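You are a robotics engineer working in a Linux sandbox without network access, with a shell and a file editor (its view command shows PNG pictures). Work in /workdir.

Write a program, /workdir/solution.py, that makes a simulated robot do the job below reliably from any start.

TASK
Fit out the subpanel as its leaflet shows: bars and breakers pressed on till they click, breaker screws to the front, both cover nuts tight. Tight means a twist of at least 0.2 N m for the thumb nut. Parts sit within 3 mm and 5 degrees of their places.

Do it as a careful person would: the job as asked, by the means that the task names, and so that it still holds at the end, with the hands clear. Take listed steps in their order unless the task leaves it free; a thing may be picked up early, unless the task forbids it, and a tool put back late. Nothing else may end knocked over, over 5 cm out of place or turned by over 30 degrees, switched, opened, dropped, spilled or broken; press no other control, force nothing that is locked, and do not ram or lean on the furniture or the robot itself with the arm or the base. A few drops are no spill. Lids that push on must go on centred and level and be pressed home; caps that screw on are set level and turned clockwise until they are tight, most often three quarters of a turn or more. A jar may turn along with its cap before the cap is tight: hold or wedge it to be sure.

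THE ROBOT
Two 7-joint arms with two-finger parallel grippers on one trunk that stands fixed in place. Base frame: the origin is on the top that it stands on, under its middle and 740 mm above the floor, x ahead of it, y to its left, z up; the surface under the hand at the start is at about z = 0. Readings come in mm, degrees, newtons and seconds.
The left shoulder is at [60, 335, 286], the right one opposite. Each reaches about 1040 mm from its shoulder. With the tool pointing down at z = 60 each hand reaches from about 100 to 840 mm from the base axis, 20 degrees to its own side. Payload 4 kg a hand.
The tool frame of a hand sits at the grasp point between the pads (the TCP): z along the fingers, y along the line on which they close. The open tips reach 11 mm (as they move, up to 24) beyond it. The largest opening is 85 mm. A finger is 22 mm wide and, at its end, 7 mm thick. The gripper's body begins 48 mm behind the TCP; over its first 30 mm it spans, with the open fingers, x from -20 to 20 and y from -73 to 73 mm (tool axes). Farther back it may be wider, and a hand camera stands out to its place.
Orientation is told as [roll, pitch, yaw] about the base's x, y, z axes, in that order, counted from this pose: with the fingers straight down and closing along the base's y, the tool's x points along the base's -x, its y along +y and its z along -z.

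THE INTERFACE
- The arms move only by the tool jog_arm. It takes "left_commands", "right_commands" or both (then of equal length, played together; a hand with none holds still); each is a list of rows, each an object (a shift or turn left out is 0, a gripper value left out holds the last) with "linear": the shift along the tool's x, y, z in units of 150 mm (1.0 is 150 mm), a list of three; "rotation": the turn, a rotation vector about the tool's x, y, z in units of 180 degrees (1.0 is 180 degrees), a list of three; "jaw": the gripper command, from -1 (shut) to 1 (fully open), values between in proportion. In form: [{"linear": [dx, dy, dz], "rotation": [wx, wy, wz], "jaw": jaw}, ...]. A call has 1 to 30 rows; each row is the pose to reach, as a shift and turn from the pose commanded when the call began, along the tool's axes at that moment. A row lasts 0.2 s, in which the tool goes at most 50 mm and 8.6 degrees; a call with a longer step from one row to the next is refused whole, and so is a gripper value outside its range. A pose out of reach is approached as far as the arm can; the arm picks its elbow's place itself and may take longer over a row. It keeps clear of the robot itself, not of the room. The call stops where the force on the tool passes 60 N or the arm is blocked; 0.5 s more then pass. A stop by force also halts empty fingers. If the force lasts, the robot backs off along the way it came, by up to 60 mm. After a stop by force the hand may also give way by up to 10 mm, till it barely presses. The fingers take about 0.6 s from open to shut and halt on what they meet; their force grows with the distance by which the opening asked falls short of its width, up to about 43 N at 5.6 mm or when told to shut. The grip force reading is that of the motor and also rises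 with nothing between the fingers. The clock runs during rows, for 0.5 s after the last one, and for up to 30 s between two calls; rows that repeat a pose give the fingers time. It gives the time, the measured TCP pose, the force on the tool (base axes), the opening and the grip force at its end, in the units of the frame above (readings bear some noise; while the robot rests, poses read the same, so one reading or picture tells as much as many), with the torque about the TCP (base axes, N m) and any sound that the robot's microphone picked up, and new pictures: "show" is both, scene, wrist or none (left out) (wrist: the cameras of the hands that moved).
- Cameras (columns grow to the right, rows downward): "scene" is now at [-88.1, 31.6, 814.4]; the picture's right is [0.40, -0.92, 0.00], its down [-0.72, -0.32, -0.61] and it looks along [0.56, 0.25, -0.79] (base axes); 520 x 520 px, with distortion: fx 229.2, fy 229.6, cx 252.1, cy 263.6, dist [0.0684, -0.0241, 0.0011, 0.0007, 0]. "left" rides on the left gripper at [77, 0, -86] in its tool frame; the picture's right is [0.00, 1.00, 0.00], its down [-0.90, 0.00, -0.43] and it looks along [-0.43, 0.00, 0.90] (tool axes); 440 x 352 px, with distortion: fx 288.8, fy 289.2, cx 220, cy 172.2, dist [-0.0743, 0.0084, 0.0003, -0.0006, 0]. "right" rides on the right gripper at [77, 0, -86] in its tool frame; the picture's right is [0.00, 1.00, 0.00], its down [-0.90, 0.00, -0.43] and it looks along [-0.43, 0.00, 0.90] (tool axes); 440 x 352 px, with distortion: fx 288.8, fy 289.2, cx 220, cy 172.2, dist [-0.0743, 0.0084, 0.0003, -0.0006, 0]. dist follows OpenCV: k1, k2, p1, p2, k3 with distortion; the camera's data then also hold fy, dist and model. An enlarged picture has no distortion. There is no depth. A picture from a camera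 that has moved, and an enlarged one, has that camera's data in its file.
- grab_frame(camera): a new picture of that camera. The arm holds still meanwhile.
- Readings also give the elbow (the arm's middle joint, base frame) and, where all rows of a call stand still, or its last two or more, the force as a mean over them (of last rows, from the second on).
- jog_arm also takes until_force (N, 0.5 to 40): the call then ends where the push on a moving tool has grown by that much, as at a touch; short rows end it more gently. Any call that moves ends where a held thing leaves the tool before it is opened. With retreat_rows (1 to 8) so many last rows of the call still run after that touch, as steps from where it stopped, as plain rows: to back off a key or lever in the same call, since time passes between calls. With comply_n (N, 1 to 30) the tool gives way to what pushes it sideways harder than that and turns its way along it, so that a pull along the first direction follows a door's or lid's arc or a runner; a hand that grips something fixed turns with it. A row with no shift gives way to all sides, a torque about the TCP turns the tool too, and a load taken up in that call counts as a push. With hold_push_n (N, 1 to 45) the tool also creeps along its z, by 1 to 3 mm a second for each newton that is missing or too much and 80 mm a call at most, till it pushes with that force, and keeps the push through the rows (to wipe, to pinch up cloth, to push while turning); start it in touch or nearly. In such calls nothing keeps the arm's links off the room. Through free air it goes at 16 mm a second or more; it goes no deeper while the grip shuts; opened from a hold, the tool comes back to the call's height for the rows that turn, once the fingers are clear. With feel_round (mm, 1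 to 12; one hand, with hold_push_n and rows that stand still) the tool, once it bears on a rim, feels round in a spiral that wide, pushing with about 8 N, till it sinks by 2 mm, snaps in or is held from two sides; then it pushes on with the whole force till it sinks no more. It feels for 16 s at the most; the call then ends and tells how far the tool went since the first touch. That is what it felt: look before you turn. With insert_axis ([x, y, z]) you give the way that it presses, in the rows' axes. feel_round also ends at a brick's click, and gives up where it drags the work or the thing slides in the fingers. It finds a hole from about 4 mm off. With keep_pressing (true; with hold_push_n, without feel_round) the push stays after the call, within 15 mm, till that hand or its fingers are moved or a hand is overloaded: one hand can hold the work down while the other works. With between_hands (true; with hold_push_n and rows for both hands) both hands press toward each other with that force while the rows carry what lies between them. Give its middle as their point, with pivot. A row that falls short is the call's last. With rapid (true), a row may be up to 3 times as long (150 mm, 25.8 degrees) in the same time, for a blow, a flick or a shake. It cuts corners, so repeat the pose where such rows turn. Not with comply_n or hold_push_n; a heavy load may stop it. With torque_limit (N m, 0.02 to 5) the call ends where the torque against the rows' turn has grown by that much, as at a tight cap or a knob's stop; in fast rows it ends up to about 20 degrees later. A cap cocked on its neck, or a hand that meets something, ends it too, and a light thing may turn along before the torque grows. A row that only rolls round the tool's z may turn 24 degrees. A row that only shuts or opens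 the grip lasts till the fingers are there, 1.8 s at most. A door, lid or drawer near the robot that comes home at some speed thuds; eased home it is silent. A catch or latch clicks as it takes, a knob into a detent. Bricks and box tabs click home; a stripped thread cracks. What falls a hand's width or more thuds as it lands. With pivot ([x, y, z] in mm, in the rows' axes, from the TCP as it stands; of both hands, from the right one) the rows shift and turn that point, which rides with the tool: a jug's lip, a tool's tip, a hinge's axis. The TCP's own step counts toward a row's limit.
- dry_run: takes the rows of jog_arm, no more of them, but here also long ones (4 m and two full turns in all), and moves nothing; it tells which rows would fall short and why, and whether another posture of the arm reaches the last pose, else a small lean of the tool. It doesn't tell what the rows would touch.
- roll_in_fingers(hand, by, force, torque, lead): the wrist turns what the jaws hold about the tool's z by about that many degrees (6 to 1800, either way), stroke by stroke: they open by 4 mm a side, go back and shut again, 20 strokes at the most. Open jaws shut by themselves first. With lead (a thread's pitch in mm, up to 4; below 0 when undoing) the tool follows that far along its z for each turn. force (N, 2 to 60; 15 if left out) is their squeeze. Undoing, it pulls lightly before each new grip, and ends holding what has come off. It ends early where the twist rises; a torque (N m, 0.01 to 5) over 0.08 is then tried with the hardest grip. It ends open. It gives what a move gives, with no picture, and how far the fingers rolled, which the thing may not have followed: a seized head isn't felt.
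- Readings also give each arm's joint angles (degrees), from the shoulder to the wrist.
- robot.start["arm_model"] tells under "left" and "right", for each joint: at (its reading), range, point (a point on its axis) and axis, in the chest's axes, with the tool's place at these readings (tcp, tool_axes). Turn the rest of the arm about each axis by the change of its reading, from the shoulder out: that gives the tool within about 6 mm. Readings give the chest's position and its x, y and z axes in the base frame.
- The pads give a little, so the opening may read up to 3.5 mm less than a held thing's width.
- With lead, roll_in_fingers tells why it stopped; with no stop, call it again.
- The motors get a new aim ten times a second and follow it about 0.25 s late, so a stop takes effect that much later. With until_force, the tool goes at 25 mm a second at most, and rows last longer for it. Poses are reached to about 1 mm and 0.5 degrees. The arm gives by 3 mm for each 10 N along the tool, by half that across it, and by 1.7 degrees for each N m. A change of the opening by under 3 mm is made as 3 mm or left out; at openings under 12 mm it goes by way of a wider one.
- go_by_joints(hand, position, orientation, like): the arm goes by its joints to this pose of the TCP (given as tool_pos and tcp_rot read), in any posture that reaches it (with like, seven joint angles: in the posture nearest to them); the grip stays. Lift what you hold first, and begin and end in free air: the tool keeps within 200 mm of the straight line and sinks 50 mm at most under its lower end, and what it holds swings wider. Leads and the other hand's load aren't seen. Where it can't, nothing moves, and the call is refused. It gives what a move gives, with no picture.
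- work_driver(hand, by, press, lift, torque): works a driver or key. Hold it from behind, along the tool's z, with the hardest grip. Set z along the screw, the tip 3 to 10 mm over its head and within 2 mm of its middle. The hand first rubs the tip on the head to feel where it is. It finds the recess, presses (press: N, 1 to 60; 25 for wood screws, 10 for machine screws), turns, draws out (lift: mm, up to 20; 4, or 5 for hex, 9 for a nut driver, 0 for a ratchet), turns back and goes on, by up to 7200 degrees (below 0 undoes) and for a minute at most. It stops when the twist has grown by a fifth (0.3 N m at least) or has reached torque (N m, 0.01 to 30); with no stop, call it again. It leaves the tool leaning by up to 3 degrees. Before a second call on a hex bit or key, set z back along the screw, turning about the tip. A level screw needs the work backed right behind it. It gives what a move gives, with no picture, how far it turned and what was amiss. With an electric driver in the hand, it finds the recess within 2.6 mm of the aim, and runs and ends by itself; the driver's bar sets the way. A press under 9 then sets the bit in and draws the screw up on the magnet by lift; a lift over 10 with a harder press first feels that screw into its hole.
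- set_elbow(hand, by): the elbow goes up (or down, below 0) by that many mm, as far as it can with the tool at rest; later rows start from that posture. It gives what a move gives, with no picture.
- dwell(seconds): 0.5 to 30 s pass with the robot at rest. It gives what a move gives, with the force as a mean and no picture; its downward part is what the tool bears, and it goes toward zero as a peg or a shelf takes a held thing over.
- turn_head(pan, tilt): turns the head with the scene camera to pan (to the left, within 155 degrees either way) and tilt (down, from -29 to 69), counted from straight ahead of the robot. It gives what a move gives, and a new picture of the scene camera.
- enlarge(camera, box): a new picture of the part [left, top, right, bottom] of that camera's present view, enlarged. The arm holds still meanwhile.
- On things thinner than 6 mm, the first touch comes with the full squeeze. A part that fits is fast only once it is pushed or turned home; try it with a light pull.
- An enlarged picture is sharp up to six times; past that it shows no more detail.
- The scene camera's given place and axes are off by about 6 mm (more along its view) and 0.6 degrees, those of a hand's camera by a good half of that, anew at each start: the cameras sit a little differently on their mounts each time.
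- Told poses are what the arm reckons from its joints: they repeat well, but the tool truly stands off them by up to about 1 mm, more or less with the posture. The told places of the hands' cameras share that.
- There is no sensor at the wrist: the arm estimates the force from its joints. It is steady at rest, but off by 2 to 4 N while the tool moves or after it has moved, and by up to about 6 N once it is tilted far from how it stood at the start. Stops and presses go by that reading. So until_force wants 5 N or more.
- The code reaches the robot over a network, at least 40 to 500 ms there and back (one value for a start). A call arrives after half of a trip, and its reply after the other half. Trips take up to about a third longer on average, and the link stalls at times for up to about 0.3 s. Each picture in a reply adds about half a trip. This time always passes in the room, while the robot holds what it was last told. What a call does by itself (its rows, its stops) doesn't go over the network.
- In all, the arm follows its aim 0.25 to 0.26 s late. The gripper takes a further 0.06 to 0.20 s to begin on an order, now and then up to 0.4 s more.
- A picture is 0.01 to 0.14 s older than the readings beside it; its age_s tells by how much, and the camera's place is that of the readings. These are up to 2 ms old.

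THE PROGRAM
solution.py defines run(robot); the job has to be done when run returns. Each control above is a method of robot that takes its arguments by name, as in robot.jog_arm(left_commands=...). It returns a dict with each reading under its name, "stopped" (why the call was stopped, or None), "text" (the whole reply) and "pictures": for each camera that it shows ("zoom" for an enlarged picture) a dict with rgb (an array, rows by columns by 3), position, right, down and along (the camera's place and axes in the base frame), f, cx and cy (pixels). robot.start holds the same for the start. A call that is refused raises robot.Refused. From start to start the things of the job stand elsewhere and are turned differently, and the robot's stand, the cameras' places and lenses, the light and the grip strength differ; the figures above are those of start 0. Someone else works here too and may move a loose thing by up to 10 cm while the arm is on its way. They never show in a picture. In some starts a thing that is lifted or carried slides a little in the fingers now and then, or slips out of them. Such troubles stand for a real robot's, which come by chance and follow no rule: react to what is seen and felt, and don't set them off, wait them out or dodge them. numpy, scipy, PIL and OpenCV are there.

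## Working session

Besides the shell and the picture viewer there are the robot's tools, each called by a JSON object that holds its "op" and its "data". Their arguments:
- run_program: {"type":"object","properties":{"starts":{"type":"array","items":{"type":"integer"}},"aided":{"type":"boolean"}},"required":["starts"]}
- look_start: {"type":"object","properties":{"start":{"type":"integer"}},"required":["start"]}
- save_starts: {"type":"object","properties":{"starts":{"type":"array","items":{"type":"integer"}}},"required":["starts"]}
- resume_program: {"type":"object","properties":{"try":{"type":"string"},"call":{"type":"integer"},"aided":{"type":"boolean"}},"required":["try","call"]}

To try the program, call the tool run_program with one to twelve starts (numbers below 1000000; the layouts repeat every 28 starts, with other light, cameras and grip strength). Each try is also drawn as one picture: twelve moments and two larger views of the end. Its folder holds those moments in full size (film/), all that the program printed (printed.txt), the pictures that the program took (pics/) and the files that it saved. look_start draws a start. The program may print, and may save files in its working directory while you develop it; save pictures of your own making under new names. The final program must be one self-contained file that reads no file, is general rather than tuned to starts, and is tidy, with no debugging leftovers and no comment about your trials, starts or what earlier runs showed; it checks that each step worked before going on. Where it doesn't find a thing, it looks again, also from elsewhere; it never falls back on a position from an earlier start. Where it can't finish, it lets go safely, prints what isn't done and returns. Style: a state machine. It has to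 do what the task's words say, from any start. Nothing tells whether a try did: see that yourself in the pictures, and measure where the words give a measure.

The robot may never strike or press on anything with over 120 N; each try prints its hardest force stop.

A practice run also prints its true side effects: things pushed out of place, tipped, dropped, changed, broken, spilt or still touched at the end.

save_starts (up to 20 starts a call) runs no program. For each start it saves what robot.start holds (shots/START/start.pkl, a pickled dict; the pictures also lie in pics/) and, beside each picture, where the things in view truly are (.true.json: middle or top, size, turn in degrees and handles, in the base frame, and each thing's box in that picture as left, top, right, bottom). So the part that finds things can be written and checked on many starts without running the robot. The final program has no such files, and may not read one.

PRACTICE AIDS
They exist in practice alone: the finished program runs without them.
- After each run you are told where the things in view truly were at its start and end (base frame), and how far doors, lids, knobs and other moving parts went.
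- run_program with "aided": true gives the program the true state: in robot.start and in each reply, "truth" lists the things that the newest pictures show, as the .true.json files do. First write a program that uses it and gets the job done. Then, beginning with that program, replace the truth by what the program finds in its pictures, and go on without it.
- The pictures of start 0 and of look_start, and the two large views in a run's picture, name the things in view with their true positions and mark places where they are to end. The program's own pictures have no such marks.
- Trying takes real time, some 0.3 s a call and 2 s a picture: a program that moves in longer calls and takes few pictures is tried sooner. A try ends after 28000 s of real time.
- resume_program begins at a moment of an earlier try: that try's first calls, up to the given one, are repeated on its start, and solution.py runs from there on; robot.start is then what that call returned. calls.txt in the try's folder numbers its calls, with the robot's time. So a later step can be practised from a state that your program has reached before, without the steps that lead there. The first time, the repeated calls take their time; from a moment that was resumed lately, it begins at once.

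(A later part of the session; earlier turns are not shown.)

```bash
cd /workdir/dev; cat p3.py p4.py
```

```text
# ---------------------------------------------------------------- finding and measuring

ON_TABLE = (20, 20, 0.6, 0.3, 0.3, 20)
FREE = (10, 10, 10, 4, 4, 4)
TABLE_LOW, TABLE_HIGH = (110, 50), (1090, 490)  # the left arm's part of the table
TABLE_X = np.arange(TABLE_LOW[0], TABLE_HIGH[0] + 40, 2.0)
Sighting = namedtuple('Sighting', 'kind pose score in_sight')


def fit(shape, T, views, others, slack, reaches=(4, 2.5, 1.5, 0.8, 0.6), frame=None):
    """Moves a pose till the shape's edges lie on those in the views.

    slack tells how far it may plausibly shift (mm) and turn (degrees) along the axes of frame.
    Returns the pose and the share of the expected edges that were found there.
    """
    frame = pose(T[:3, 3]) if frame is None else frame
    inner, stiffness, x = inv(frame) @ T, 1 / np.square(np.asarray(slack, float)), np.zeros(6)

    def moved(x):
        return frame @ pose(x[:3], x[3:]) @ inner

    edges, built = [], None
    for reach in reaches:
        if built is None or np.abs(x - built).max() > 1.0:
            edges, built = [Edges(view, shape, moved(x), others + view.hand) for view in views], x
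            edges = [e for e in edges if len(e.points) > 3]
            if sum(len(e.points) for e in edges) < 12:
                return T, 0.0
        for e in edges:
            e.find(moved(x), reach)
        miss, *nudged = (np.concatenate([e.misses(moved(x + d)) for e in edges])
                         for d in np.vstack([np.zeros(6), 0.01 * np.eye(6)]))
        slope, step = (np.array(nudged) - miss).T / 0.01, np.zeros(6)
        pixel = np.concatenate([1 / e.scale for e in edges])
        found = np.concatenate([e.weight for e in edges])
        for width in (1.0, 0.6, 0.4, 0.3, 0.3):
            width = np.maximum(reach * width, 0.5 * pixel)
            weight = found / (1 + ((miss + slope @ step) / width) ** 2) ** 2 / np.maximum(0.4, pixel) ** 2
            normal = slope.T @ (slope * weight[:, None]) + np.diag(stiffness)
            step = -np.linalg.solve(normal, slope.T @ (weight * miss) + stiffness * x)
        x = x + step
    return moved(x), float(np.mean((found > 0) & (np.abs(miss + slope @ step) < np.maximum(0.45, 0.8 * pixel))))


def features(rgb, grey):
    """Lightness and two colour differences, on a log scale, against the table's grey."""
    r, g, b = np.moveaxis(np.log((rgb + 12.0) / (np.asarray(grey) + 12.0)), -1, 0)
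    return np.stack([(r + g + b) / 3, 1.1 * (r - b), 1.6 * (g - (r + b) / 2)], -1).astype(np.float32)


def likeness(seen, wanted):
    """Correlation of two lists of features, blind to overall brightness."""
    seen, wanted = (f - (f[:, 0].mean(), 0, 0) for f in (seen, wanted))
    return float((seen * wanted).sum() / np.sqrt(((seen ** 2).sum() + 0.003 * len(seen)) * (wanted ** 2).sum() + 1e-9))


def appearance(view, shape, T, others):
    """How well the picture's colours match the shape at a pose, and the share of it that is in sight."""
    corners = view.project(apply(T, shape.corners()))
    low, high = corners.min(0), corners.max(0)
    pad = 0.08 * (high - low).min() + 2
    gap = np.sqrt((high - low + 2 * pad).prod() / 2500)
    pixels = np.stack(np.meshgrid(*(np.arange(a - pad, b + pad, gap) for a, b in zip(low, high))), -1)
    rays = view.rays(pixels.reshape(-1, 2))
    alone, _, _ = shape.cast(apply(inv(T), view.origin), rays @ T[:3, :3])
    distance, colour = cast([(shape, T)] + others + view.hand, view.origin, rays)
    own = np.isfinite(alone).reshape(pixels.shape[:2])
    width = 2 * int(max(1, round(pad / gap))) + 1
    near = cv2.dilate(own.astype(np.uint8), np.ones((width, width), np.uint8)).ravel() > 0
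    clear = view.shows(pixels).ravel() & np.isfinite(colour[:, 0]) & ~(np.isfinite(alone) & (distance < alone - 0.5))
    if (own.ravel() & clear).sum() < 30:
        return 0.0, 0.0
    seen = features(view.sample(pixels).reshape(-1, 3)[near & clear], view.grey)
    wanted = features(colour[near & clear], TABLE)
    return likeness(seen * shape.weights, wanted * shape.weights), float(clear[own.ravel()].mean())


def measure(view, kind, T, others, slack, **options):
    """Fits a part near a pose, and scores how well its edges and colours match there."""
    T, support = fit(SHAPES[kind], T, [view], others, slack, **options)
    match, in_sight = appearance(view, SHAPES[kind], T, others)
    return Sighting(kind, T, float(np.sqrt(support * max(match, 0))), in_sight)


def identify(view, kind, T, others, slack=ON_TABLE):
    """Measures a part, and tells it from its siblings and from itself turned end for end or shifted by a screw."""
    seen = measure(view, kind, T, others, slack)
    kinds = next((group for group in SIBLINGS if kind in group), (kind,))
    changes = [(0, 0, 0)] + {'bar': [(12, 0, 0), (-12, 0, 0)], 'nut': [], 'grommet': []}.get(FAMILY[kind], [(0, 0, 180)])
    _, best, change = max((appearance(view, SHAPES[k], seen.pose @ flat(*change), others)[0], k, change)
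                          for k in kinds for change in changes)
    return seen if best == kind and not any(change) else measure(view, best, seen.pose @ flat(*change), others, slack)


def peaks(places, score, yaws, apart):
    """The peaks of a map of scores, the highest first: score, place and yaw."""
    while score.max() > 0.35:
        best = np.unravel_index(score.argmax(), score.shape)
        yield score[best], places[best], yaws[best]
        score[np.linalg.norm(places - places[best], axis=2) < apart] = 0


class Pattern:
    """What a kind of thing, resting in one way, looks like in a picture laid flat at the level of its top."""

    def __init__(self, kind, rest=np.eye(4)):
        self.kind, self.shape, self.rest = kind, SHAPES[kind], rest
        corners = apply(rest, self.shape.corners())
        self.height, self.radius = corners[:, 2].max(), np.linalg.norm(corners[:, :2], axis=1).max()
        self.cell = float(np.clip(self.radius / 28, 1.5, 4.0))
        self.level = self.height
        heights = self.draw(np.array([0, 0, 1e4]), 0, self.radius)[1]
        self.level = float(np.median(heights[heights > 0.1]))
        self.yaws = np.arange(0, PERIOD.get(kind, 360), np.clip(400 / self.radius, 3, 15))
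        self.tops = {}

    def draw(self, eye, yaw, radius):
        line = np.arange(-int(radius / self.cell) - 2, int(radius / self.cell) + 3) * self.cell
        x, y = np.meshgrid(line, line)
        rays = unit(np.c_[x.ravel(), y.ravel(), np.full(x.size, self.level)] - eye)
        distance, colour = cast([(self.shape, flat(0, 0, yaw) @ self.rest)], eye, rays)
        return colour.reshape(x.shape + (3,)), (eye[2] + distance * rays[:, 2]).reshape(x.shape)

    def template(self, yaw, eye=None):
        """Features and mask: of the top alone, or of all that an eye (placed against the thing) sees."""
        if eye is None and yaw in self.tops:
            return self.tops[yaw]
        lean = 0 if eye is None else self.level * np.hypot(*eye[:2]) / eye[2]
        colour, heights = self.draw(np.array([0, 0, 1e4]) if eye is None else eye, yaw, self.radius + lean)
        own = heights > (max(0.1, self.level - 11) if eye is None else 0.1)
        mask = cv2.dilate(own.astype(np.uint8), np.ones((5, 5), np.uint8)).astype(np.float32)
        wanted = features(cv2.GaussianBlur(colour, (3, 3), 0.6), TABLE) * self.shape.weights
        wanted[..., 0] -= wanted[..., 0][mask > 0].mean()
        wanted *= mask[..., None]
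        result = wanted / np.sqrt((wanted ** 2).sum() + 1e-9), mask
        if eye is None:
            self.tops[yaw] = result
        return result

    def scores(self, view, low, high, yaws, eye=None, known=None):
        """The best correlation and its yaw for each place between two corners, with known things taken out."""
        templates = [self.template(yaw, eye) for yaw in yaws]
        half = len(templates[0][1]) // 2
        x, y = np.meshgrid(*(a + self.cell * np.arange(-half, int((b - a) / self.cell) + half + 1)
                             for a, b in zip(low, high)))
        grid = np.dstack([x, y, np.full(x.shape, self.level)])
        seen = view.laid_flat(grid, self.cell)
        if known:
            distance, colour = cast(known, view.origin, unit(grid - view.origin).reshape(-1, 3))
            hidden = distance.reshape(x.shape) < np.linalg.norm(grid - view.origin, axis=2) + 2
            seen -= np.nan_to_num(features(colour, TABLE)).reshape(seen.shape)
            seen[cv2.dilate(hidden.astype(np.uint8), np.ones((3, 3), np.uint8)) > 0] = 0
        seen *= self.shape.weights
        light, power = np.ascontiguousarray(seen[..., 0]), (seen ** 2).sum(2)
        stack = []
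        for wanted, mask in templates:
            count = mask.sum()
            spread = (cv2.matchTemplate(power, mask, cv2.TM_CCORR)
                      - cv2.matchTemplate(light, mask, cv2.TM_CCORR) ** 2 / count)
            stack.append(cv2.matchTemplate(seen, wanted, cv2.TM_CCORR) / np.sqrt(np.abs(spread) + 0.006 * count))
        inner = (slice(half, -half),) * 2
        return np.dstack([x, y])[inner], np.max(stack, 0), np.asarray(yaws)[np.argmax(stack, 0)]

    def search(self, view, most, known=(), closed=(), possible=bool):
        """Likely poses on the table, each with its score, where no known or closed thing is in the way."""
        low, high = TABLE_LOW, TABLE_HIGH
        footprint = view.on_level(np.array([(0, 0), (1, 0), (0, 1), (1, 1)]) * view.size, self.level)[:, :2]
        if (view.rays(np.array([(0, 0), (1, 0), (0, 1), (1, 1)]) * view.size)[:, 2] < -0.1).all():
            low, high = np.maximum(low, footprint.min(0)), np.minimum(high, footprint.max(0))
        if (np.subtract(high, low) < 2).any():
            return []
        places, score, yaws = self.scores(view, low, high, self.yaws)
        likely = score > 0.35
        tops = np.c_[places[likely], np.full(likely.sum(), self.level)] - view.origin
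        score[likely] *= cast([*known, *closed], view.origin, unit(tops))[0] > np.linalg.norm(tops, axis=1) + 0.6 * self.level
        found, small = [], self.radius < 25
        for _, place, yaw in islice(peaks(places, score, yaws, max(20, 0.5 * self.radius)), most + 6 * small):
            turns, reach = (self.yaws, 24) if small else (yaw + np.array([-5.0, 0, 5, 175, 180, 185]), 15)
            near = peaks(*self.scores(view, place - reach, place + reach, turns, view.origin - (*place, 0), known), 4)
            guesses = ((close, flat(*at, turn) @ self.rest) for close, at, turn in islice(near, 12) if close > 0.4)
            found += islice(filter(possible, guesses), 1)
        return sorted(found, key=lambda guess: -guess[0])[:most + 3 * small]


@lru_cache(None)
def patterns(kind, fallen):
    return [Pattern(kind, rest) for rest in resting_poses(kind, fallen)]


def leaflet_foot(view, things):
    """For each x, how far left the large pale sheets that stand at the right side reach."""
    x, y = np.meshgrid(TABLE_X, np.arange(-40, 130, 2.0))
    grid = np.dstack([x, y, 0 * x])
    light = view.laid_flat(grid, 2)[..., 0]
    rays = unit(grid - view.origin).reshape(-1, 3)
    hidden = cast(things, view.origin, rays)[0].reshape(x.shape) < np.linalg.norm(grid - view.origin, axis=2) - 0.5
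    pale = (light > 0.14) & (cv2.dilate(hidden.astype(np.uint8), np.ones((7, 7), np.uint8)) == 0)
    pale = cv2.morphologyEx(pale.astype(np.uint8), cv2.MORPH_OPEN, np.ones((2, 9), np.uint8))
    sheets = np.zeros(x.shape, np.uint8)
    for contour in cv2.findContours(pale, cv2.RETR_EXTERNAL, cv2.CHAIN_APPROX_SIMPLE)[0]:
        if cv2.contourArea(cv2.convexHull(contour)) > 700:
            cv2.fillConvexPoly(sheets, cv2.convexHull(contour), 1)
    return np.where(sheets > 0, y, -1e3).max(0)


def calibrate(views, box):
    """The camera's true seat on the hand and the box's pose, from views of the box from several sides."""
    seen = []
    for view in views:
        T, support = fit(SHAPES['box'], box, [view], [], FREE, (9, 6, 4, 2.5, 1.5, 1, 0.7))
        if support > 0.45:
            seen.append((view.told, inv(view.pose) @ T))
    if len(seen) < 3:
        return None
    marks = np.array([(x, y, z) for x in (-100, 100) for y in (-100, 100) for z in (0, 200)], float)

    def misses(x):
        mount, T = pose(x[:3], x[3:6]), box @ pose(x[6:9], x[9:])
        gaps = [(apply(told @ mount @ local, marks) - apply(T, marks)).ravel() / 0.8 for told, local in seen]
        return np.concatenate(gaps + [x[:3] / 4, x[3:6] / 0.5, [T[2, 3] / 0.7], T[2, :2] / 0.003])

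    x = least_squares(misses, np.zeros(12), loss='soft_l1').x
    return pose(x[:3], x[3:6]), box @ pose(x[6:9], x[9:])


# ---------------------------------------------------------------- the arm

FINGERS_DOWN = np.diag([1.0, -1.0, -1.0])
SHOULDER = np.array([60.0, 335.0, 286.0])
WRIST = (0, 0, -309.5)  # in the tool's frame
FULL_OPENING = 85.0


def stance(spin, lean=(0, 0)):
    """Tool orientation: spun about the vertical from fingers down and camera ahead, then leant (degrees about x, y)."""
    return (pose(turn=(*lean, 0)) @ flat(0, 0, spin))[:3, :3] @ FINGERS_DOWN


def spin_and_lean(T):
    z = T[:3, 2]
    lean = unit(np.array([z[1], -z[0]])) * np.degrees(np.arccos(np.clip(-z[2], -1, 1)))
    return yaw_of(pose(turn=(*lean, 0))[:3, :3].T @ T[:3, :3] @ FINGERS_DOWN), lean


def bearing(T):
    return np.degrees(np.arctan2(T[1, 3] - SHOULDER[1], T[0, 3] - SHOULDER[0]))


def raised(T, by):
    return pose((0, 0, by)) @ T


def tip_of(opening):
    """How far the finger tips reach beyond the TCP."""
    return 24.3 - 0.94 * (57.15 - np.sqrt(57.15 ** 2 - (opening / 2 - 4.9) ** 2))


def finger_shape(opening):
    """What the fingers hide from the hand's camera."""
    s, tip, half = Shape(), tip_of(opening), opening / 2
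    for side in (-1, 1):
        s.block((-12.5, 12.5), (side * (half - 1.5), side * (half + 9)), (tip - 40, tip + 1.5), UNKNOWN, edges=None)
        s.block((-10, 10), (side * half, side * (half + 15)), (tip - 40, tip - 5), UNKNOWN, edges=None)
        s.block((-20, 20), (side * (half - 1.5), side * (half + 35)), (tip - 75, tip - 35), UNKNOWN, edges=None)
    return s


class Trouble(Exception):
    """A step went wrong in a way that a fresh attempt may mend."""


class Arm:
    """The left arm with its gripper and camera."""

    def __init__(self, robot):
        self.robot, self.clicks, self.grey = robot, 0, None
        self.note(robot.dwell(seconds=0.5))
        self.aim = self.tool
        self.lens = robot.grab_frame(camera='left')['pictures']['left']
        self.mount = np.eye(4)
        self.seat = inv(self.tool) @ View(self.lens, self.mount, []).told

    @staticmethod
    def told_pose(reply, hand):
        turn = Rotation.from_euler('xyz', reply[hand + '_tcp_rot'], degrees=True).as_matrix()
        return pose(reply[hand + '_tool_pos'], turn @ np.diag([-1.0, 1.0, -1.0]))

    def note(self, reply):
        self.reply, self.tool = reply, self.told_pose(reply, 'left')
        self.opening, self.force = reply['left_width'], np.array(reply['left_force'], float)
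        self.clicks += any(line.startswith('heard') and ('snap' in line or 'click' in line)
                           for line in reply['text'].splitlines())

    def call(self, name, **arguments):
        """Gives an order; returns why it was stopped, or None."""
        self.note(getattr(self.robot, name)(**arguments))
        if self.reply['stopped']:
            self.aim = self.tool
        return self.reply['stopped']

    def jog(self, poses, opening=None, touch=None):
        """Plays poses as rows; tells whether a touch of so many newtons ended them."""
        for first in range(0, len(poses), 30):
            rows, back = [], inv(self.aim)
            for T in poses[first:first + 30]:
                rows.append({'linear': list((back @ T)[:3, 3] / 150), 'rotation': list(turn_of(back @ T) / 180)})
                if opening is not None:
                    rows[-1]['jaw'] = float(np.clip(2 * opening / FULL_OPENING - 1, -1, 1))
            start, self.aim = self.aim, T
            try:
                stopped = self.call('jog_arm', left_commands=rows, **({'until_force': touch} if touch else {}))
            except self.robot.Refused as refusal:
                self.aim = start
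                raise Trouble(f'a move was refused: {refusal}') from refusal
            if stopped and not (touch and 'as was asked' in stopped):
                raise Trouble(stopped)
            if stopped:
                return True
        return False

    @staticmethod
    def line(start, end, step):
        """Poses along a straight line; the tool spins the way that the wrist allows."""
        (spin0, lean0), (spin1, lean1) = spin_and_lean(start), spin_and_lean(end)
        spin0, spin1 = (bearing(T) + wrap(spin - bearing(T)) for T, spin in ((start, spin0), (end, spin1)))
        turn = abs(spin1 - spin0) + np.linalg.norm(lean1 - lean0)
        count = int(max(np.linalg.norm(end[:3, 3] - start[:3, 3]) / step, turn / 8)) + 1
        return [pose(start[:3, 3] + k * (end - start)[:3, 3], stance(spin0 + k * (spin1 - spin0), lean0 + k * (lean1 - lean0)))
                for k in np.arange(1, count + 1) / count]

    def go(self, *targets, step=45, opening=None, touch=None):
        poses = [T for start, end in zip((self.aim,) + targets, targets) for T in self.line(start, end, step)]
        return self.jog(poses + poses[-1:], opening, touch)

    def shift(self, by, step, touch=None):
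        return self.go(pose(by) @ self.aim, step=step, touch=touch)

    def trim(self, target, point=(0, 0, 0), within=0.6):
        """Nudges the arm through free air till the measured tool, at one of its points, is where the target has it."""
        for _ in range(3):
            miss, turn = apply(target, point) - apply(self.tool, point), turn_of(target @ inv(self.tool))
            if np.linalg.norm(miss[:2]) < within and abs(miss[2]) < 1.2 and np.abs(turn).max() < 0.6:
                return
            pivot, turn = apply(self.aim, point), turn.clip(-2, 2) * (np.abs(turn) > 0.3)
            if self.jog([pose(pivot + 0.8 * miss.clip(-3, 3), 0.8 * turn) @ pose(-pivot) @ self.aim] * 2, touch=8):
                return

    def grip(self, opening):
        self.jog([self.aim] * 2, opening)

    def look(self, points=None):
        """A picture from the hand, enlarged round some points if they are given."""
        size = np.array(self.lens['rgb'].shape[1::-1])
        low, high = 0 * size, size
        if points is not None:
            local = apply(inv(self.tool @ self.seat @ self.mount), points)
            xy = local[:, :2] / np.maximum(local[:, 2:], 20)
            xy = xy * (1 + self.lens['dist'][0] * np.minimum((xy ** 2).sum(1, keepdims=True), 1))
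            pixels = xy * self.lens['f'] + (self.lens['cx'], self.lens['cy'])
            low, high = pixels.min(0).clip(0, size), pixels.max(0).clip(0, size)
        span = (size * np.clip(((high - low) / size).max(), 0.18, 1.0)).astype(int)
        corner = ((low + high - span) / 2).clip(0, size - span).astype(int)
        picture = self.robot.enlarge(camera='left', box=[int(v) for v in (*corner, *(corner + span))])['pictures']['zoom']
        view = View(picture, self.mount, [(finger_shape(self.opening), self.tool)], None if points is None else self.grey)
        self.grey = view.grey
        return view

    def gazing(self, point, distance, spin, tilt):
        """The tool's pose from which the camera looks at a point."""
        turn = stance(spin) @ pose(turn=(0, tilt, 0))[:3, :3]
        return pose(point - turn @ apply(self.seat, (0, 0, distance)), turn)

    def park_right_arm(self):
        """Lifts the other hand and takes it out of the way."""
        for to in (None, (380, -330)):
            T = self.told_pose(self.reply, 'right')
            way = T[:3, :3].T @ (np.array([*(to or T[:2, 3]), 420]) - T[:3, 3])
            count = int(np.linalg.norm(way) / 40) + 1
            self.call('jog_arm', right_commands=[{'linear': list(way * (k + 1) / count / 150)} for k in range(count)])

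    def lift_elbow(self):
        """Brings the elbow back to the top of its circle if it has swung aside."""
        axis, upper_arm = unit(apply(self.tool, WRIST) - SHOULDER), self.reply['left_elbow'] - SHOULDER
        spoke = upper_arm - (upper_arm @ axis) * axis
        sag = np.linalg.norm(spoke) * np.hypot(*axis[:2]) - spoke[2]
        if sag > 0.06 * np.linalg.norm(spoke):
            self.call('set_elbow', hand='left', by=float(max(sag, 10)))

    def unwind(self):
        """Rolls the wrist to the middle of its range."""
        angle = -self.reply['left_joint angles'][6]
        count = int(abs(angle) / 16) + 1
        self.jog([self.aim @ flat(0, 0, angle * (k + 1) / count) for k in range(count)])
```

```bash
cd /workdir/dev; cat p5.py
```

```text
# ---------------------------------------------------------------- planning

FAR = 10.0            # gaps are told up to this size
TIGHT = 2.2           # least gap that a grasp may leave to other things
GONE, SEEN, SURE, FIRM = 0.33, 0.46, 0.56, 0.68  # how well a part matches a picture
LEAFLET_SLOPE = 0.33  # how far a standing leaflet leans back for each mm of height

# lean: most that the hand may lean when it fits the part; aside: most that it may hold it off its middle;
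# entry: height over the seat where the guides begin; guided: height below which it is surely between them;
# rest: height where it comes to rest without turning; push: the hardest that it is pressed
Fitting = namedtuple('Fitting', 'lean aside entry guided rest push clicks')
FITTING = {'grommet': Fitting(31, 6, 28, 22, 0, 45, False), 'bar': Fitting(21, 12, 9, 6, 0, 51, True),
           'breaker': Fitting(31, 5, 9.6, 5.5, 0, 51, True), 'cover': Fitting(51, 3, 16.4, 6, 0, 12, False),
           'nut': Fitting(4, 2, 11.1, 8.6, 6, 8, False)}
Move = namedtuple('Move', 'purpose part grasp width opening goal')


def grip_sites(kind):
    """Where pads can close on a part: direction, width, the faces' half length, bottom and top, and a handicap."""
    if kind == 'grommet':
        return [(0, 12.9, 15.9, 0, 27, 0), (90, 31.9, 6.4, 0, 27, 1)]
    if kind == 'nut':
        return [(turn, 25.6, 1, 0, 16, 0) for turn in range(0, 180, 30)]
    if kind == 'cover':
        return [(0, 21.5, 1, 9.5, 23.5, 0), (-30, 21.5, 1, 9.5, 23.5, 0.9), (30, 21.5, 1, 9.5, 23.5, 0.9)]
    if FAMILY[kind] == 'bar':
        return [(0, 15.2, 55, 0, 13.1, 0), (0, 8.8, 48, 13.1, 22.1, 2)]
    half = SHAPES[kind].high[0, 0]
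    corner, across = np.degrees(np.arctan2(half, 21.95)), 2 * np.hypot(half, 21.95)
    return [(0, 43.9, half, 41, 58, 0), (90, 2 * half, 30, 28, 58, 2),
            (corner, across, 1, 41, 58, 3), (-corner, across, 1, 41, 58, 3)]


@lru_cache(None)
def grasps(kind):
    """All grasps on a kind of part, the best first: the tool's pose in the part's frame, and what tells them apart."""
    rows, origin = [], pose((0, 28 if kind == 'cover' else 0, 0))
    for turn, width, half, bottom, top, handicap in grip_sites(kind):
        face = np.stack(np.meshgrid(np.linspace(-half, half, int(half) + 2), np.linspace(bottom, top, 14)), -1).reshape(-1, 2)
        offsets = np.arange(-5, 6) * 9.0 if half > 20 else np.arange(-12, 12.1, 2)
        rises = (2.5, 11) if top - bottom > 25 else (2.5,)
        for tilt, offset, rise in product(range(-70, 71, 5), offsets, rises):
            s, c = np.sin(np.radians(tilt)), np.cos(np.radians(tilt))
            tip = np.array([offset + 9 * s, bottom + rise + 11 * abs(s)])
            touch = face[(np.abs((face - tip) @ (c, s)) < 10) & ((face - tip) @ (s, -c) < -0.5)]
            spread = np.sqrt(touch.var(0).sum()) if len(touch) > 3 else 0
            if spread < 2.3 or (half < 2 and abs(offset) > 6):
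                continue
            aside = abs(touch[:, 0].mean()) + (half < 2) * abs(offset)
            cost = handicap + 0.03 * abs(tilt) + 0.05 * max(-tilt, 0) + 0.15 * aside - 0.7 * min(spread, 6) - 0.02 * rise
            for flip in (0, 180):
                tool = origin @ flat(0, 0, turn + flip) @ pose((tip[0], 0, tip[1]), stance(0, (0, -tilt)))
                direct = handicap < 1 and aside <= FITTING[FAMILY[kind]].aside
                rows += [(cost + (play < 7), tool @ pose((0, 0, -tip_of(width))), width, play, direct) for play in (7, 4)]
    cost, tool, width, play, direct = (np.array(column) for column in zip(*sorted(rows, key=lambda row: row[0])))
    return SimpleNamespace(cost=cost, tool=tool, width=width, play=play, direct=direct)


@lru_cache(None)
def hand_points(width, opening):
    """Points over the gripper, its camera and the wrist, in the tool's frame, with the tips as far out as at a width."""
    tip, half, points = tip_of(width), opening / 2, []
    depths = [0, 5, 5.6, 36, 40, 46, 54, tip + 68, tip + 95]
    for depth in [0, 2.5, 5.6, *np.arange(9, 55, 4), *np.arange(60, tip + 95, 7)]:
        wide = np.interp(depth, depths, [11, 11, 11, 11.5, 12.5, 14, 15.5, 20, 20])
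        outer = np.interp(depth, depths, [*half + np.array([7.5, 7.5, 13, 14.5, 18, 30, 35]), max(68, half + 31), 62])
        back = wide - 3.5 * (5 < depth < 38)
        inner = half * (depth < tip + 48)
        ring = [(x, outer) for x in (-back, -back / 2, 0, back / 2, back)] + [(0, inner)]
        ring += [(x, y) for x in (-wide, wide) for y in np.arange(inner, outer - 2 * (back < wide), 7.4)]
        points += [(x, side * y, tip - depth) for x, y in ring for side in (-1, 1)]
    for z in np.arange(-85, -330, -14):
        radius = 41 if z > -135 else 49
        points += [(radius * np.cos(a), radius * np.sin(a), z) for a in np.arange(20) * np.pi / 10]
    for xs, y, zs in (((-56, -38), 18, (-77, -119)), ((58, 99), 24, (-78, -119)), ((40, 79), 46, (-138, -165))):
        points += product(np.linspace(*xs, 3), np.linspace(-y, y, 5), np.linspace(*zs, 5))
    return np.array(points, np.float32)


def outline(shape):
    """Points along the edges of a shape's solids."""
    return shape.points[::2].astype(np.float32)


def placed(poses, points):
    poses = np.asarray(poses, np.float32).reshape(-1, 4, 4)
    return points @ poses[:, :3, :3].transpose(0, 2, 1) + poses[:, None, :3, 3]


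def gaps(clouds, things):
    """The least distance from each cloud of points to each thing."""
    owner, _ = low_enough = np.nonzero(clouds[..., 2] < 100)
    points, result = clouds[low_enough], np.full((len(clouds), len(things)), FAR)
    for k, (shape, T) in enumerate(things):
        bounds = apply(T, shape.corners(FAR)).astype(np.float32)
        near = np.flatnonzero((points[:, 0] > bounds[:, 0].min()) & (points[:, 0] < bounds[:, 0].max()))
        near = near[((points[near] > bounds.min(0)) & (points[near] < bounds.max(0))).all(1)]
        local, distance = apply(inv(T), points[near]), np.full(len(near), FAR)
        for low, high in zip(shape.low, shape.high):
            if (high - low).min() > 0.6:
                distance = np.minimum(distance, np.linalg.norm(local - local.clip(low, high), axis=1))
        np.minimum.at(result[:, k], owner[near], distance)
    return result


def strain(poses):
    """How hard tool poses are on the arm: 0 is easy, infinite is out of reach."""
    wrist = poses[..., :3, 3] + poses[..., :3, :3] @ WRIST - SHOULDER
    distance = np.linalg.norm(wrist, axis=-1)
    x, z = poses[..., :3, 0], poses[..., :3, 2]
    level = x[..., :2] + z[..., :2] * (x[..., 2] / np.maximum(1 - z[..., 2], 0.1))[..., None]
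    way = poses[..., :2, 3] - SHOULDER[:2]
    spin = np.abs(wrap(np.degrees(np.arctan2(level[..., 1], level[..., 0]) - np.arctan2(way[..., 1], way[..., 0]))))
    cost = np.maximum(distance - 700, 0) / 10 + np.maximum(285 - distance, 0) / 10 + spin / 120
    return np.where((distance > 262) & (distance < 723) & (spin < 145) & (z[..., 2] < -0.3), cost, np.inf)


def hull_shape():
    """The box as things outside it have to mind it: solid, with its studs and the lugs that hold it down."""
    s = Shape()
    s.block((-165, 165), (-90, 90), (0, RIM), UNKNOWN, edges=None)
    s.block((-184, 184), (-75, 75), (0, 5), UNKNOWN, edges=None)
    for x in (-147, 147):
        s.disc(x, 45, 4, (0, 70), UNKNOWN, 0)
    return s


class World:
    """What is known to stand on the table, and the plans that follow from it."""

    HULL = hull_shape()

    def __init__(self, box):
        self.box, self.loose, self.fitted, self.avoid = box, [], [], []
        self.leaflet_foot = np.full(len(TABLE_X), -1e3)

    def things(self, *but):
        """All that a picture can show."""
        return [(SHAPES['box'], self.box)] + self.fitted + [(p.shape, p.pose) for p in self.loose if p not in but]

    def in_box(self, points, margin=0):
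        return (np.abs(apply(inv(self.box), points)[..., :2]) < (165 + margin, 90 + margin)).all(-1)

    def confirm(self, view, part):
        """Measures a part anew, or forgets it if it has gone; tells whether it was seen."""
        others = self.things(part)
        in_sight = appearance(view, part.shape, part.pose, others)[1]
        if in_sight < 0.55:
            return False
        seen = identify(view, part.kind, part.pose, others, part.slack)
        found = seen.score > (SEEN if seen.kind == part.kind and in_sight > 0.75 else FIRM)
        if found:
            part.kind, part.pose = seen.kind, seen.pose
        if found or in_sight > 0.75:
            part.score = seen.score
        if part.score < GONE:
            self.loose.remove(part)
        return found

    def possible(self, kind, T):
        """Whether the fixed things leave room for a part at a pose."""
        part = Part(kind, T)
        fixed = [(SHAPES['box'] if self.in_box(part.middle, -9) else self.HULL, self.box)] + self.fitted
        return gaps(part.core(0.85) + (0, 0, 5), fixed).min() > 0

    def rivals(self, part):
        """The known loose parts that stand where this one would."""
        return list(compress(self.loose, gaps(part.core(0.7), [(p.shape, p.pose) for p in self.loose])[0] <= 0))

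    def discover(self, view, kind, needed, fallen):
        """Looks for the parts of a kind that aren't firmly known; of two in one place the better seen stays."""
        firm = [p for p in self.loose if p.score > FIRM]
        lacking = needed - sum(p.kind == kind for p in firm)
        known, closed = self.things(*(p for p in self.loose if p not in firm)), [(self.HULL, self.box)] * (not fallen)
        guesses = [guess for pattern in patterns(kind, fallen) if lacking > 0
                   for guess in pattern.search(view, lacking + 2, known, closed, lambda g: self.possible(kind, g[1]))]
        for _, T in sorted(guesses, key=lambda guess: -guess[0]):
            rivals = self.rivals(Part(kind, T))
            if any(p.score > FIRM + 0.07 for p in rivals):
                continue
            seen = identify(view, kind, T, self.things(*rivals))
            part = Part(seen.kind, seen.pose, seen.score)
            rivals = self.rivals(part)
            better = seen.score > max([FIRM if self.in_box(part.middle) else SURE] + [p.score for p in rivals])
            if better and seen.in_sight > 0.85 and self.possible(part.kind, part.pose):
                self.loose = [p for p in self.loose if p not in rivals] + [part]
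                for rival in (p for p in rivals if p.kind == part.kind):
                    rival.pose, rival.score, self.loose[-1] = part.pose, part.score, rival

    def take_in(self, view, needed, fallen=False):
        """Brings what is known up to date with a view; needed counts the loose parts by kind."""
        for part in list(self.loose):
            self.confirm(view, part)
        for kind in sorted(needed, key=lambda k: -np.ptp(SHAPES[k].corners(), axis=0).prod()):
            self.discover(view, kind, needed[kind], fallen)
        ranked = sorted(self.loose, key=lambda p: -p.score)
        self.loose = [p for k, p in enumerate(ranked) if sum(q.kind == p.kind for q in ranked[:k]) < needed[p.kind]]

    def note_leaflets(self, views):
        self.leaflet_foot = np.max([leaflet_foot(view, self.things()) for view in views], 0)
        for part in self.loose:
            x, y, _ = apply(part.pose, part.shape.corners()).T
            self.leaflet_foot[(TABLE_X > x.min()) & (TABLE_X < x.max()) & (self.leaflet_foot > y.min())] = y.min()

    def leaflet_gap(self, clouds):
        foot = self.leaflet_foot[((clouds[..., 0] - TABLE_X[0]) / 2).astype(int).clip(0, len(TABLE_X) - 1)]
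        return (clouds[..., 1] - foot + LEAFLET_SLOPE * clouds[..., 2]).min(-1) - 3

    def room(self, clouds, others, inside=False):
        """The gap from each cloud to all that is fixed, and to each of some loose parts."""
        fixed = [(SHAPES['box'] if inside else self.HULL, self.box)] + self.fitted
        table = gaps(clouds, fixed + [(p.shape, p.pose) for p in others])
        least = np.minimum(table[:, :len(fixed)].min(1), self.leaflet_gap(clouds))
        return np.where(clouds[..., 2].min(1) > 1.2, least, 0), table[:, len(fixed):]

    def hand_room(self, tools, widths, openings, others, inside=False):
        fixed, loose = np.zeros(len(tools)), np.zeros((len(tools), len(others)))
        for width, opening in set(zip(widths, openings)):
            chosen = np.flatnonzero((widths == width) & (openings == opening))
            for rows in np.array_split(chosen, len(chosen) // 300 + 1):
                fixed[rows], loose[rows] = self.room(placed(tools[rows], hand_points(width, opening)), others, inside)
        return fixed, loose

    def outward(self, point):
        """The level direction that leads away from the box's nearest wall."""
        local = apply(inv(self.box), point)[:2]
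        axis = np.argmax(np.abs(local) - (165, 90))
        return self.box[:3, axis] * np.sign(local[axis])

    def escape(self, part):
        """The sideways shift that a part needs before it can rise past the box and all that juts out from it."""
        if self.in_box(part.middle, 3):
            return np.zeros(3)
        sweep = placed([raised(part.pose, z) for z in range(10, 60, 8)], outline(part.shape))
        gap = gaps(sweep.reshape(1, -1, 3), [(self.HULL, self.box)] + self.fitted).min()
        return self.outward(part.middle) * (7 if gap < 0.5 else max(3 - gap, 0))

    def seated(self, kind, seat, grasp):
        """Of the poses in which a part sits right, the one that asks least spin of the hand."""
        goal, period = self.box @ seat, PERIOD.get(kind, 360)
        spin = spin_and_lean(goal @ grasp)[0]
        return goal @ flat(0, 0, wrap(spin, period) - spin)

    def can_fit(self, kind, seat, tools, widths, least=1.3):
        """Which grasps let the hand take a part right into its seat and open there."""
        ends = np.array([self.seated(kind, seat, tool) @ tool for tool in tools])
        upright = -ends[:, 2, 2] > np.cos(np.radians(FITTING[FAMILY[kind]].lean + 6 * (least < 1)))
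        able = upright & np.isfinite(strain(ends) + strain(raised(ends, 70)))
        for play in (0, 4.5):
            able[able] = self.hand_room(ends[able], widths[able], widths[able] + 2 * play, [], True)[0] >= least
        return able

    def direct_grasps(self, kind, seat):
        table = grasps(kind)
        able = table.direct & (-table.tool[:, 2, 2] > np.cos(np.radians(FITTING[FAMILY[kind]].lean)))
        able[able] = self.can_fit(kind, seat, table.tool[able], table.width[able])
        return able

    def pick_options(self, part, allowed=None):
        """Grasps that the arm can reach and the fixed things leave free: index, cost, gap to each other loose part."""
        table, others = grasps(part.kind), [p for p in self.loose if p is not part]
        tools = part.pose @ table.tool
        cost = table.cost + np.maximum(strain(tools), strain(raised(tools, 90 - tools[:, 2, 3].min().clip(20, 50))))
        for failed in part.failed:
            cost += 3 * (np.abs(table.tool - failed)[:, :3, :3].max((1, 2)) < 0.2)
        able = np.isfinite(cost) & (np.abs(tools[:, 2, 1]) < 0.45) & (True if allowed is None else allowed)
        index = np.flatnonzero(able)[np.argsort(cost[able])][:1500]
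        width, opening = table.width[index], table.width[index] + 2 * table.play[index]
        inside, escape = self.in_box(part.middle, 3), self.escape(part)
        fixed, loose = self.hand_room(tools[index], width, opening, others, inside)
        if escape.any():
            loose = np.minimum(loose, self.hand_room(pose(escape) @ tools[index], width, width, others)[1])
        free = fixed >= TIGHT
        cost = cost[index] + 12 / np.minimum(fixed, loose.min(1, initial=FAR)).clip(TIGHT, FAR)
        order = np.flatnonzero(free)[np.argsort(cost[free])]
        return index[order], cost[order], loose[order], others

    def move(self, purpose, part, index, goal):
        table = grasps(part.kind)
        return Move(purpose, part, table.tool[index], table.width[index], table.width[index] + 2 * table.play[index], goal)

    def free_places(self, part):
        """Upright poses beside the box where a part has room and a plain grasp on it is free, with a cost for each."""
        others, table = [p for p in self.loose if p is not part], grasps(part.kind)
        spots = [(x, y) for x in range(-200, 271, 18) for y in range(-135, 217, 18) if abs(x) > 180 or abs(y) > 105]
        places = np.array([self.box @ flat(x, y, yaw) for x, y in spots for yaw in (0, -45, 45, -90, 90)])
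        for spot in self.avoid:
            places = places[np.linalg.norm(places[:, :2, 3] - spot[:2], axis=1) > 45]
        plain = np.flatnonzero(table.direct & (table.play == 7) & (table.tool[:, 0, 0] > 0.99))[0]
        tools = places @ table.tool[plain]
        cost = np.maximum(strain(tools), strain(raised(tools, 60)))
        places, cost = places[np.isfinite(cost)], cost[np.isfinite(cost)]
        for points in (outline(part.shape) + (0, 0, 2), apply(table.tool[plain], hand_points(table.width[plain], table.width[plain] + 14))):
            fixed, loose = self.room(placed(places, points.astype(np.float32)), others)
            gap = np.minimum(fixed, loose.min(1, initial=FAR))
            places, cost = places[gap > 5], cost[gap > 5] + 20 / gap[gap > 5]
        return places, cost + np.abs(wrap(np.degrees(np.arctan2(places[:, 1, 0], places[:, 0, 0])) - yaw_of(self.box))) / 60

    def put_down(self, part, grasp, width, places, cost):
        """The best of some places to set down a part that is held so, or None."""
        tools, others = places @ grasp, [p for p in self.loose if p is not part]
        cost = cost + np.maximum(strain(tools), strain(raised(tools, 80)))
        index = np.flatnonzero(np.isfinite(cost))
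        widths = np.full(len(index), width)
        fixed, loose = self.hand_room(tools[index], widths, widths + 12, others)
        gap = np.minimum(fixed, loose.min(1, initial=FAR))
        index, gap = index[gap > 3], gap[gap > 3]
        return places[index[np.argmin(cost[index] + 20 / gap)]] if len(index) else None

    def restage(self, part, away_from=None):
        """A move that stands a part where it can be grasped well, or out of another part's way."""
        index, _, loose, _ = self.pick_options(part)
        index, table, tried = index[loose.min(1, initial=FAR) >= TIGHT], grasps(part.kind), []
        if not len(index):
            return None
        places, cost = self.free_places(part)
        if away_from is None:
            cost = cost + np.linalg.norm(places[:, :3, 3] - part.middle, axis=1) / 250
        else:
            cost = cost - np.linalg.norm(places[:, :3, 3] - away_from.middle, axis=1).clip(0, 330) / 40
        for k in index:
            if len(tried) < 12 and all(np.abs(table.tool[k] - tool)[:3, :3].max() > 0.15 for tool in tried):
                tried.append(table.tool[k])
                goal = self.put_down(part, table.tool[k], table.width[k], places, cost)
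                if goal is not None:
                    return self.move('set down', part, k, goal)
        return None

    def drag_options(self, part):
        """Ways to draw a low part away from the box with shut fingers: tool poses, shift, gap to each other loose part."""
        others, way = [p for p in self.loose if p is not part], self.outward(part.middle)
        gap = gaps(placed(part.pose, outline(part.shape) + (0, 0, 8)), [(self.HULL, self.box)]).min()
        middle = np.abs(apply(inv(self.box), part.middle)[:2]) - (165, 90)
        shift = way * max(54 - middle.max(), 12 - gap, 8)
        top = apply(part.pose, part.shape.corners())[:, 2].max()
        along = np.cross((0, 0, 1), way)
        spots = [part.middle + along * u + way * v for u in (0, -10, 10, -20, 20, -30, 30) for v in (0, 3, 6)]
        tools = np.array([pose((x, y, top + tip_of(0)), stance(spin)) for x, y, _ in spots
                          for spin in np.degrees(np.arctan2(way[1], way[0])) + np.array([0, 180])])
        tools = tools[np.isfinite(strain(tools) + strain(raised(tools, 70)))]
        steps = [pose(shift * k) for k in np.linspace(0, 1, 5)]
        hands = np.concatenate([placed(step @ tools, hand_points(0, 0)) for step in steps], 1)
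        fixed, loose = self.room(hands, others)
        body = np.concatenate([placed(step @ part.pose, outline(part.shape)) for step in steps[1:]], 1)
        loose = np.minimum(loose, gaps(body, [(p.shape, p.pose) for p in others]))
        return tools[fixed >= TIGHT], shift, loose[fixed >= TIGHT], others

    def make_way(self, part, wanted, depth=3):
        """A move that helps a part that can't be grasped: one that takes a neighbour off, or draws it from the wall."""
        _, cost, loose, others = self.pick_options(part)
        if not len(cost) and FAMILY[part.kind] in ('bar', 'grommet', 'nut') and not self.in_box(part.middle):
            tools, shift, loose, others = self.drag_options(part)
            cost, free = np.arange(len(tools)) / 20, loose.min(1, initial=FAR) >= TIGHT
            if free.any():
                return Move('drag', part, inv(part.pose) @ tools[free][0], 0, 0, pose(shift) @ part.pose)
        blocked = loose < TIGHT
        for pattern in list(dict.fromkeys(map(tuple, blocked[np.argsort(cost + 10 * blocked.sum(1))])))[:4]:
            for blocker in (p for p, in_way in zip(others, pattern) if in_way and p.kind != 'cover' and p is not wanted):
                move = self.restage(blocker, wanted) or (depth > 1 and self.make_way(blocker, wanted, depth - 1))
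                if move:
                    return move
        return None

    def plan(self, kind, seat):
        """The next move toward fitting a part of some kind, or None."""
        parts = sorted((p for p in self.loose if p.kind == kind), key=lambda p: np.linalg.norm(p.middle - SHOULDER))
        direct, table = self.direct_grasps(kind, seat), grasps(kind)
        for part in parts:
            index, _, loose, _ = self.pick_options(part, direct)
            for k in index[loose.min(1, initial=FAR) >= TIGHT][:1]:
                return self.move('fit', part, k, self.seated(kind, seat, table.tool[k]))
        moves = chain((self.restage(p) for p in parts if kind != 'cover'), (self.make_way(p, p) for p in parts))
        return next(filter(None, moves), None)
```

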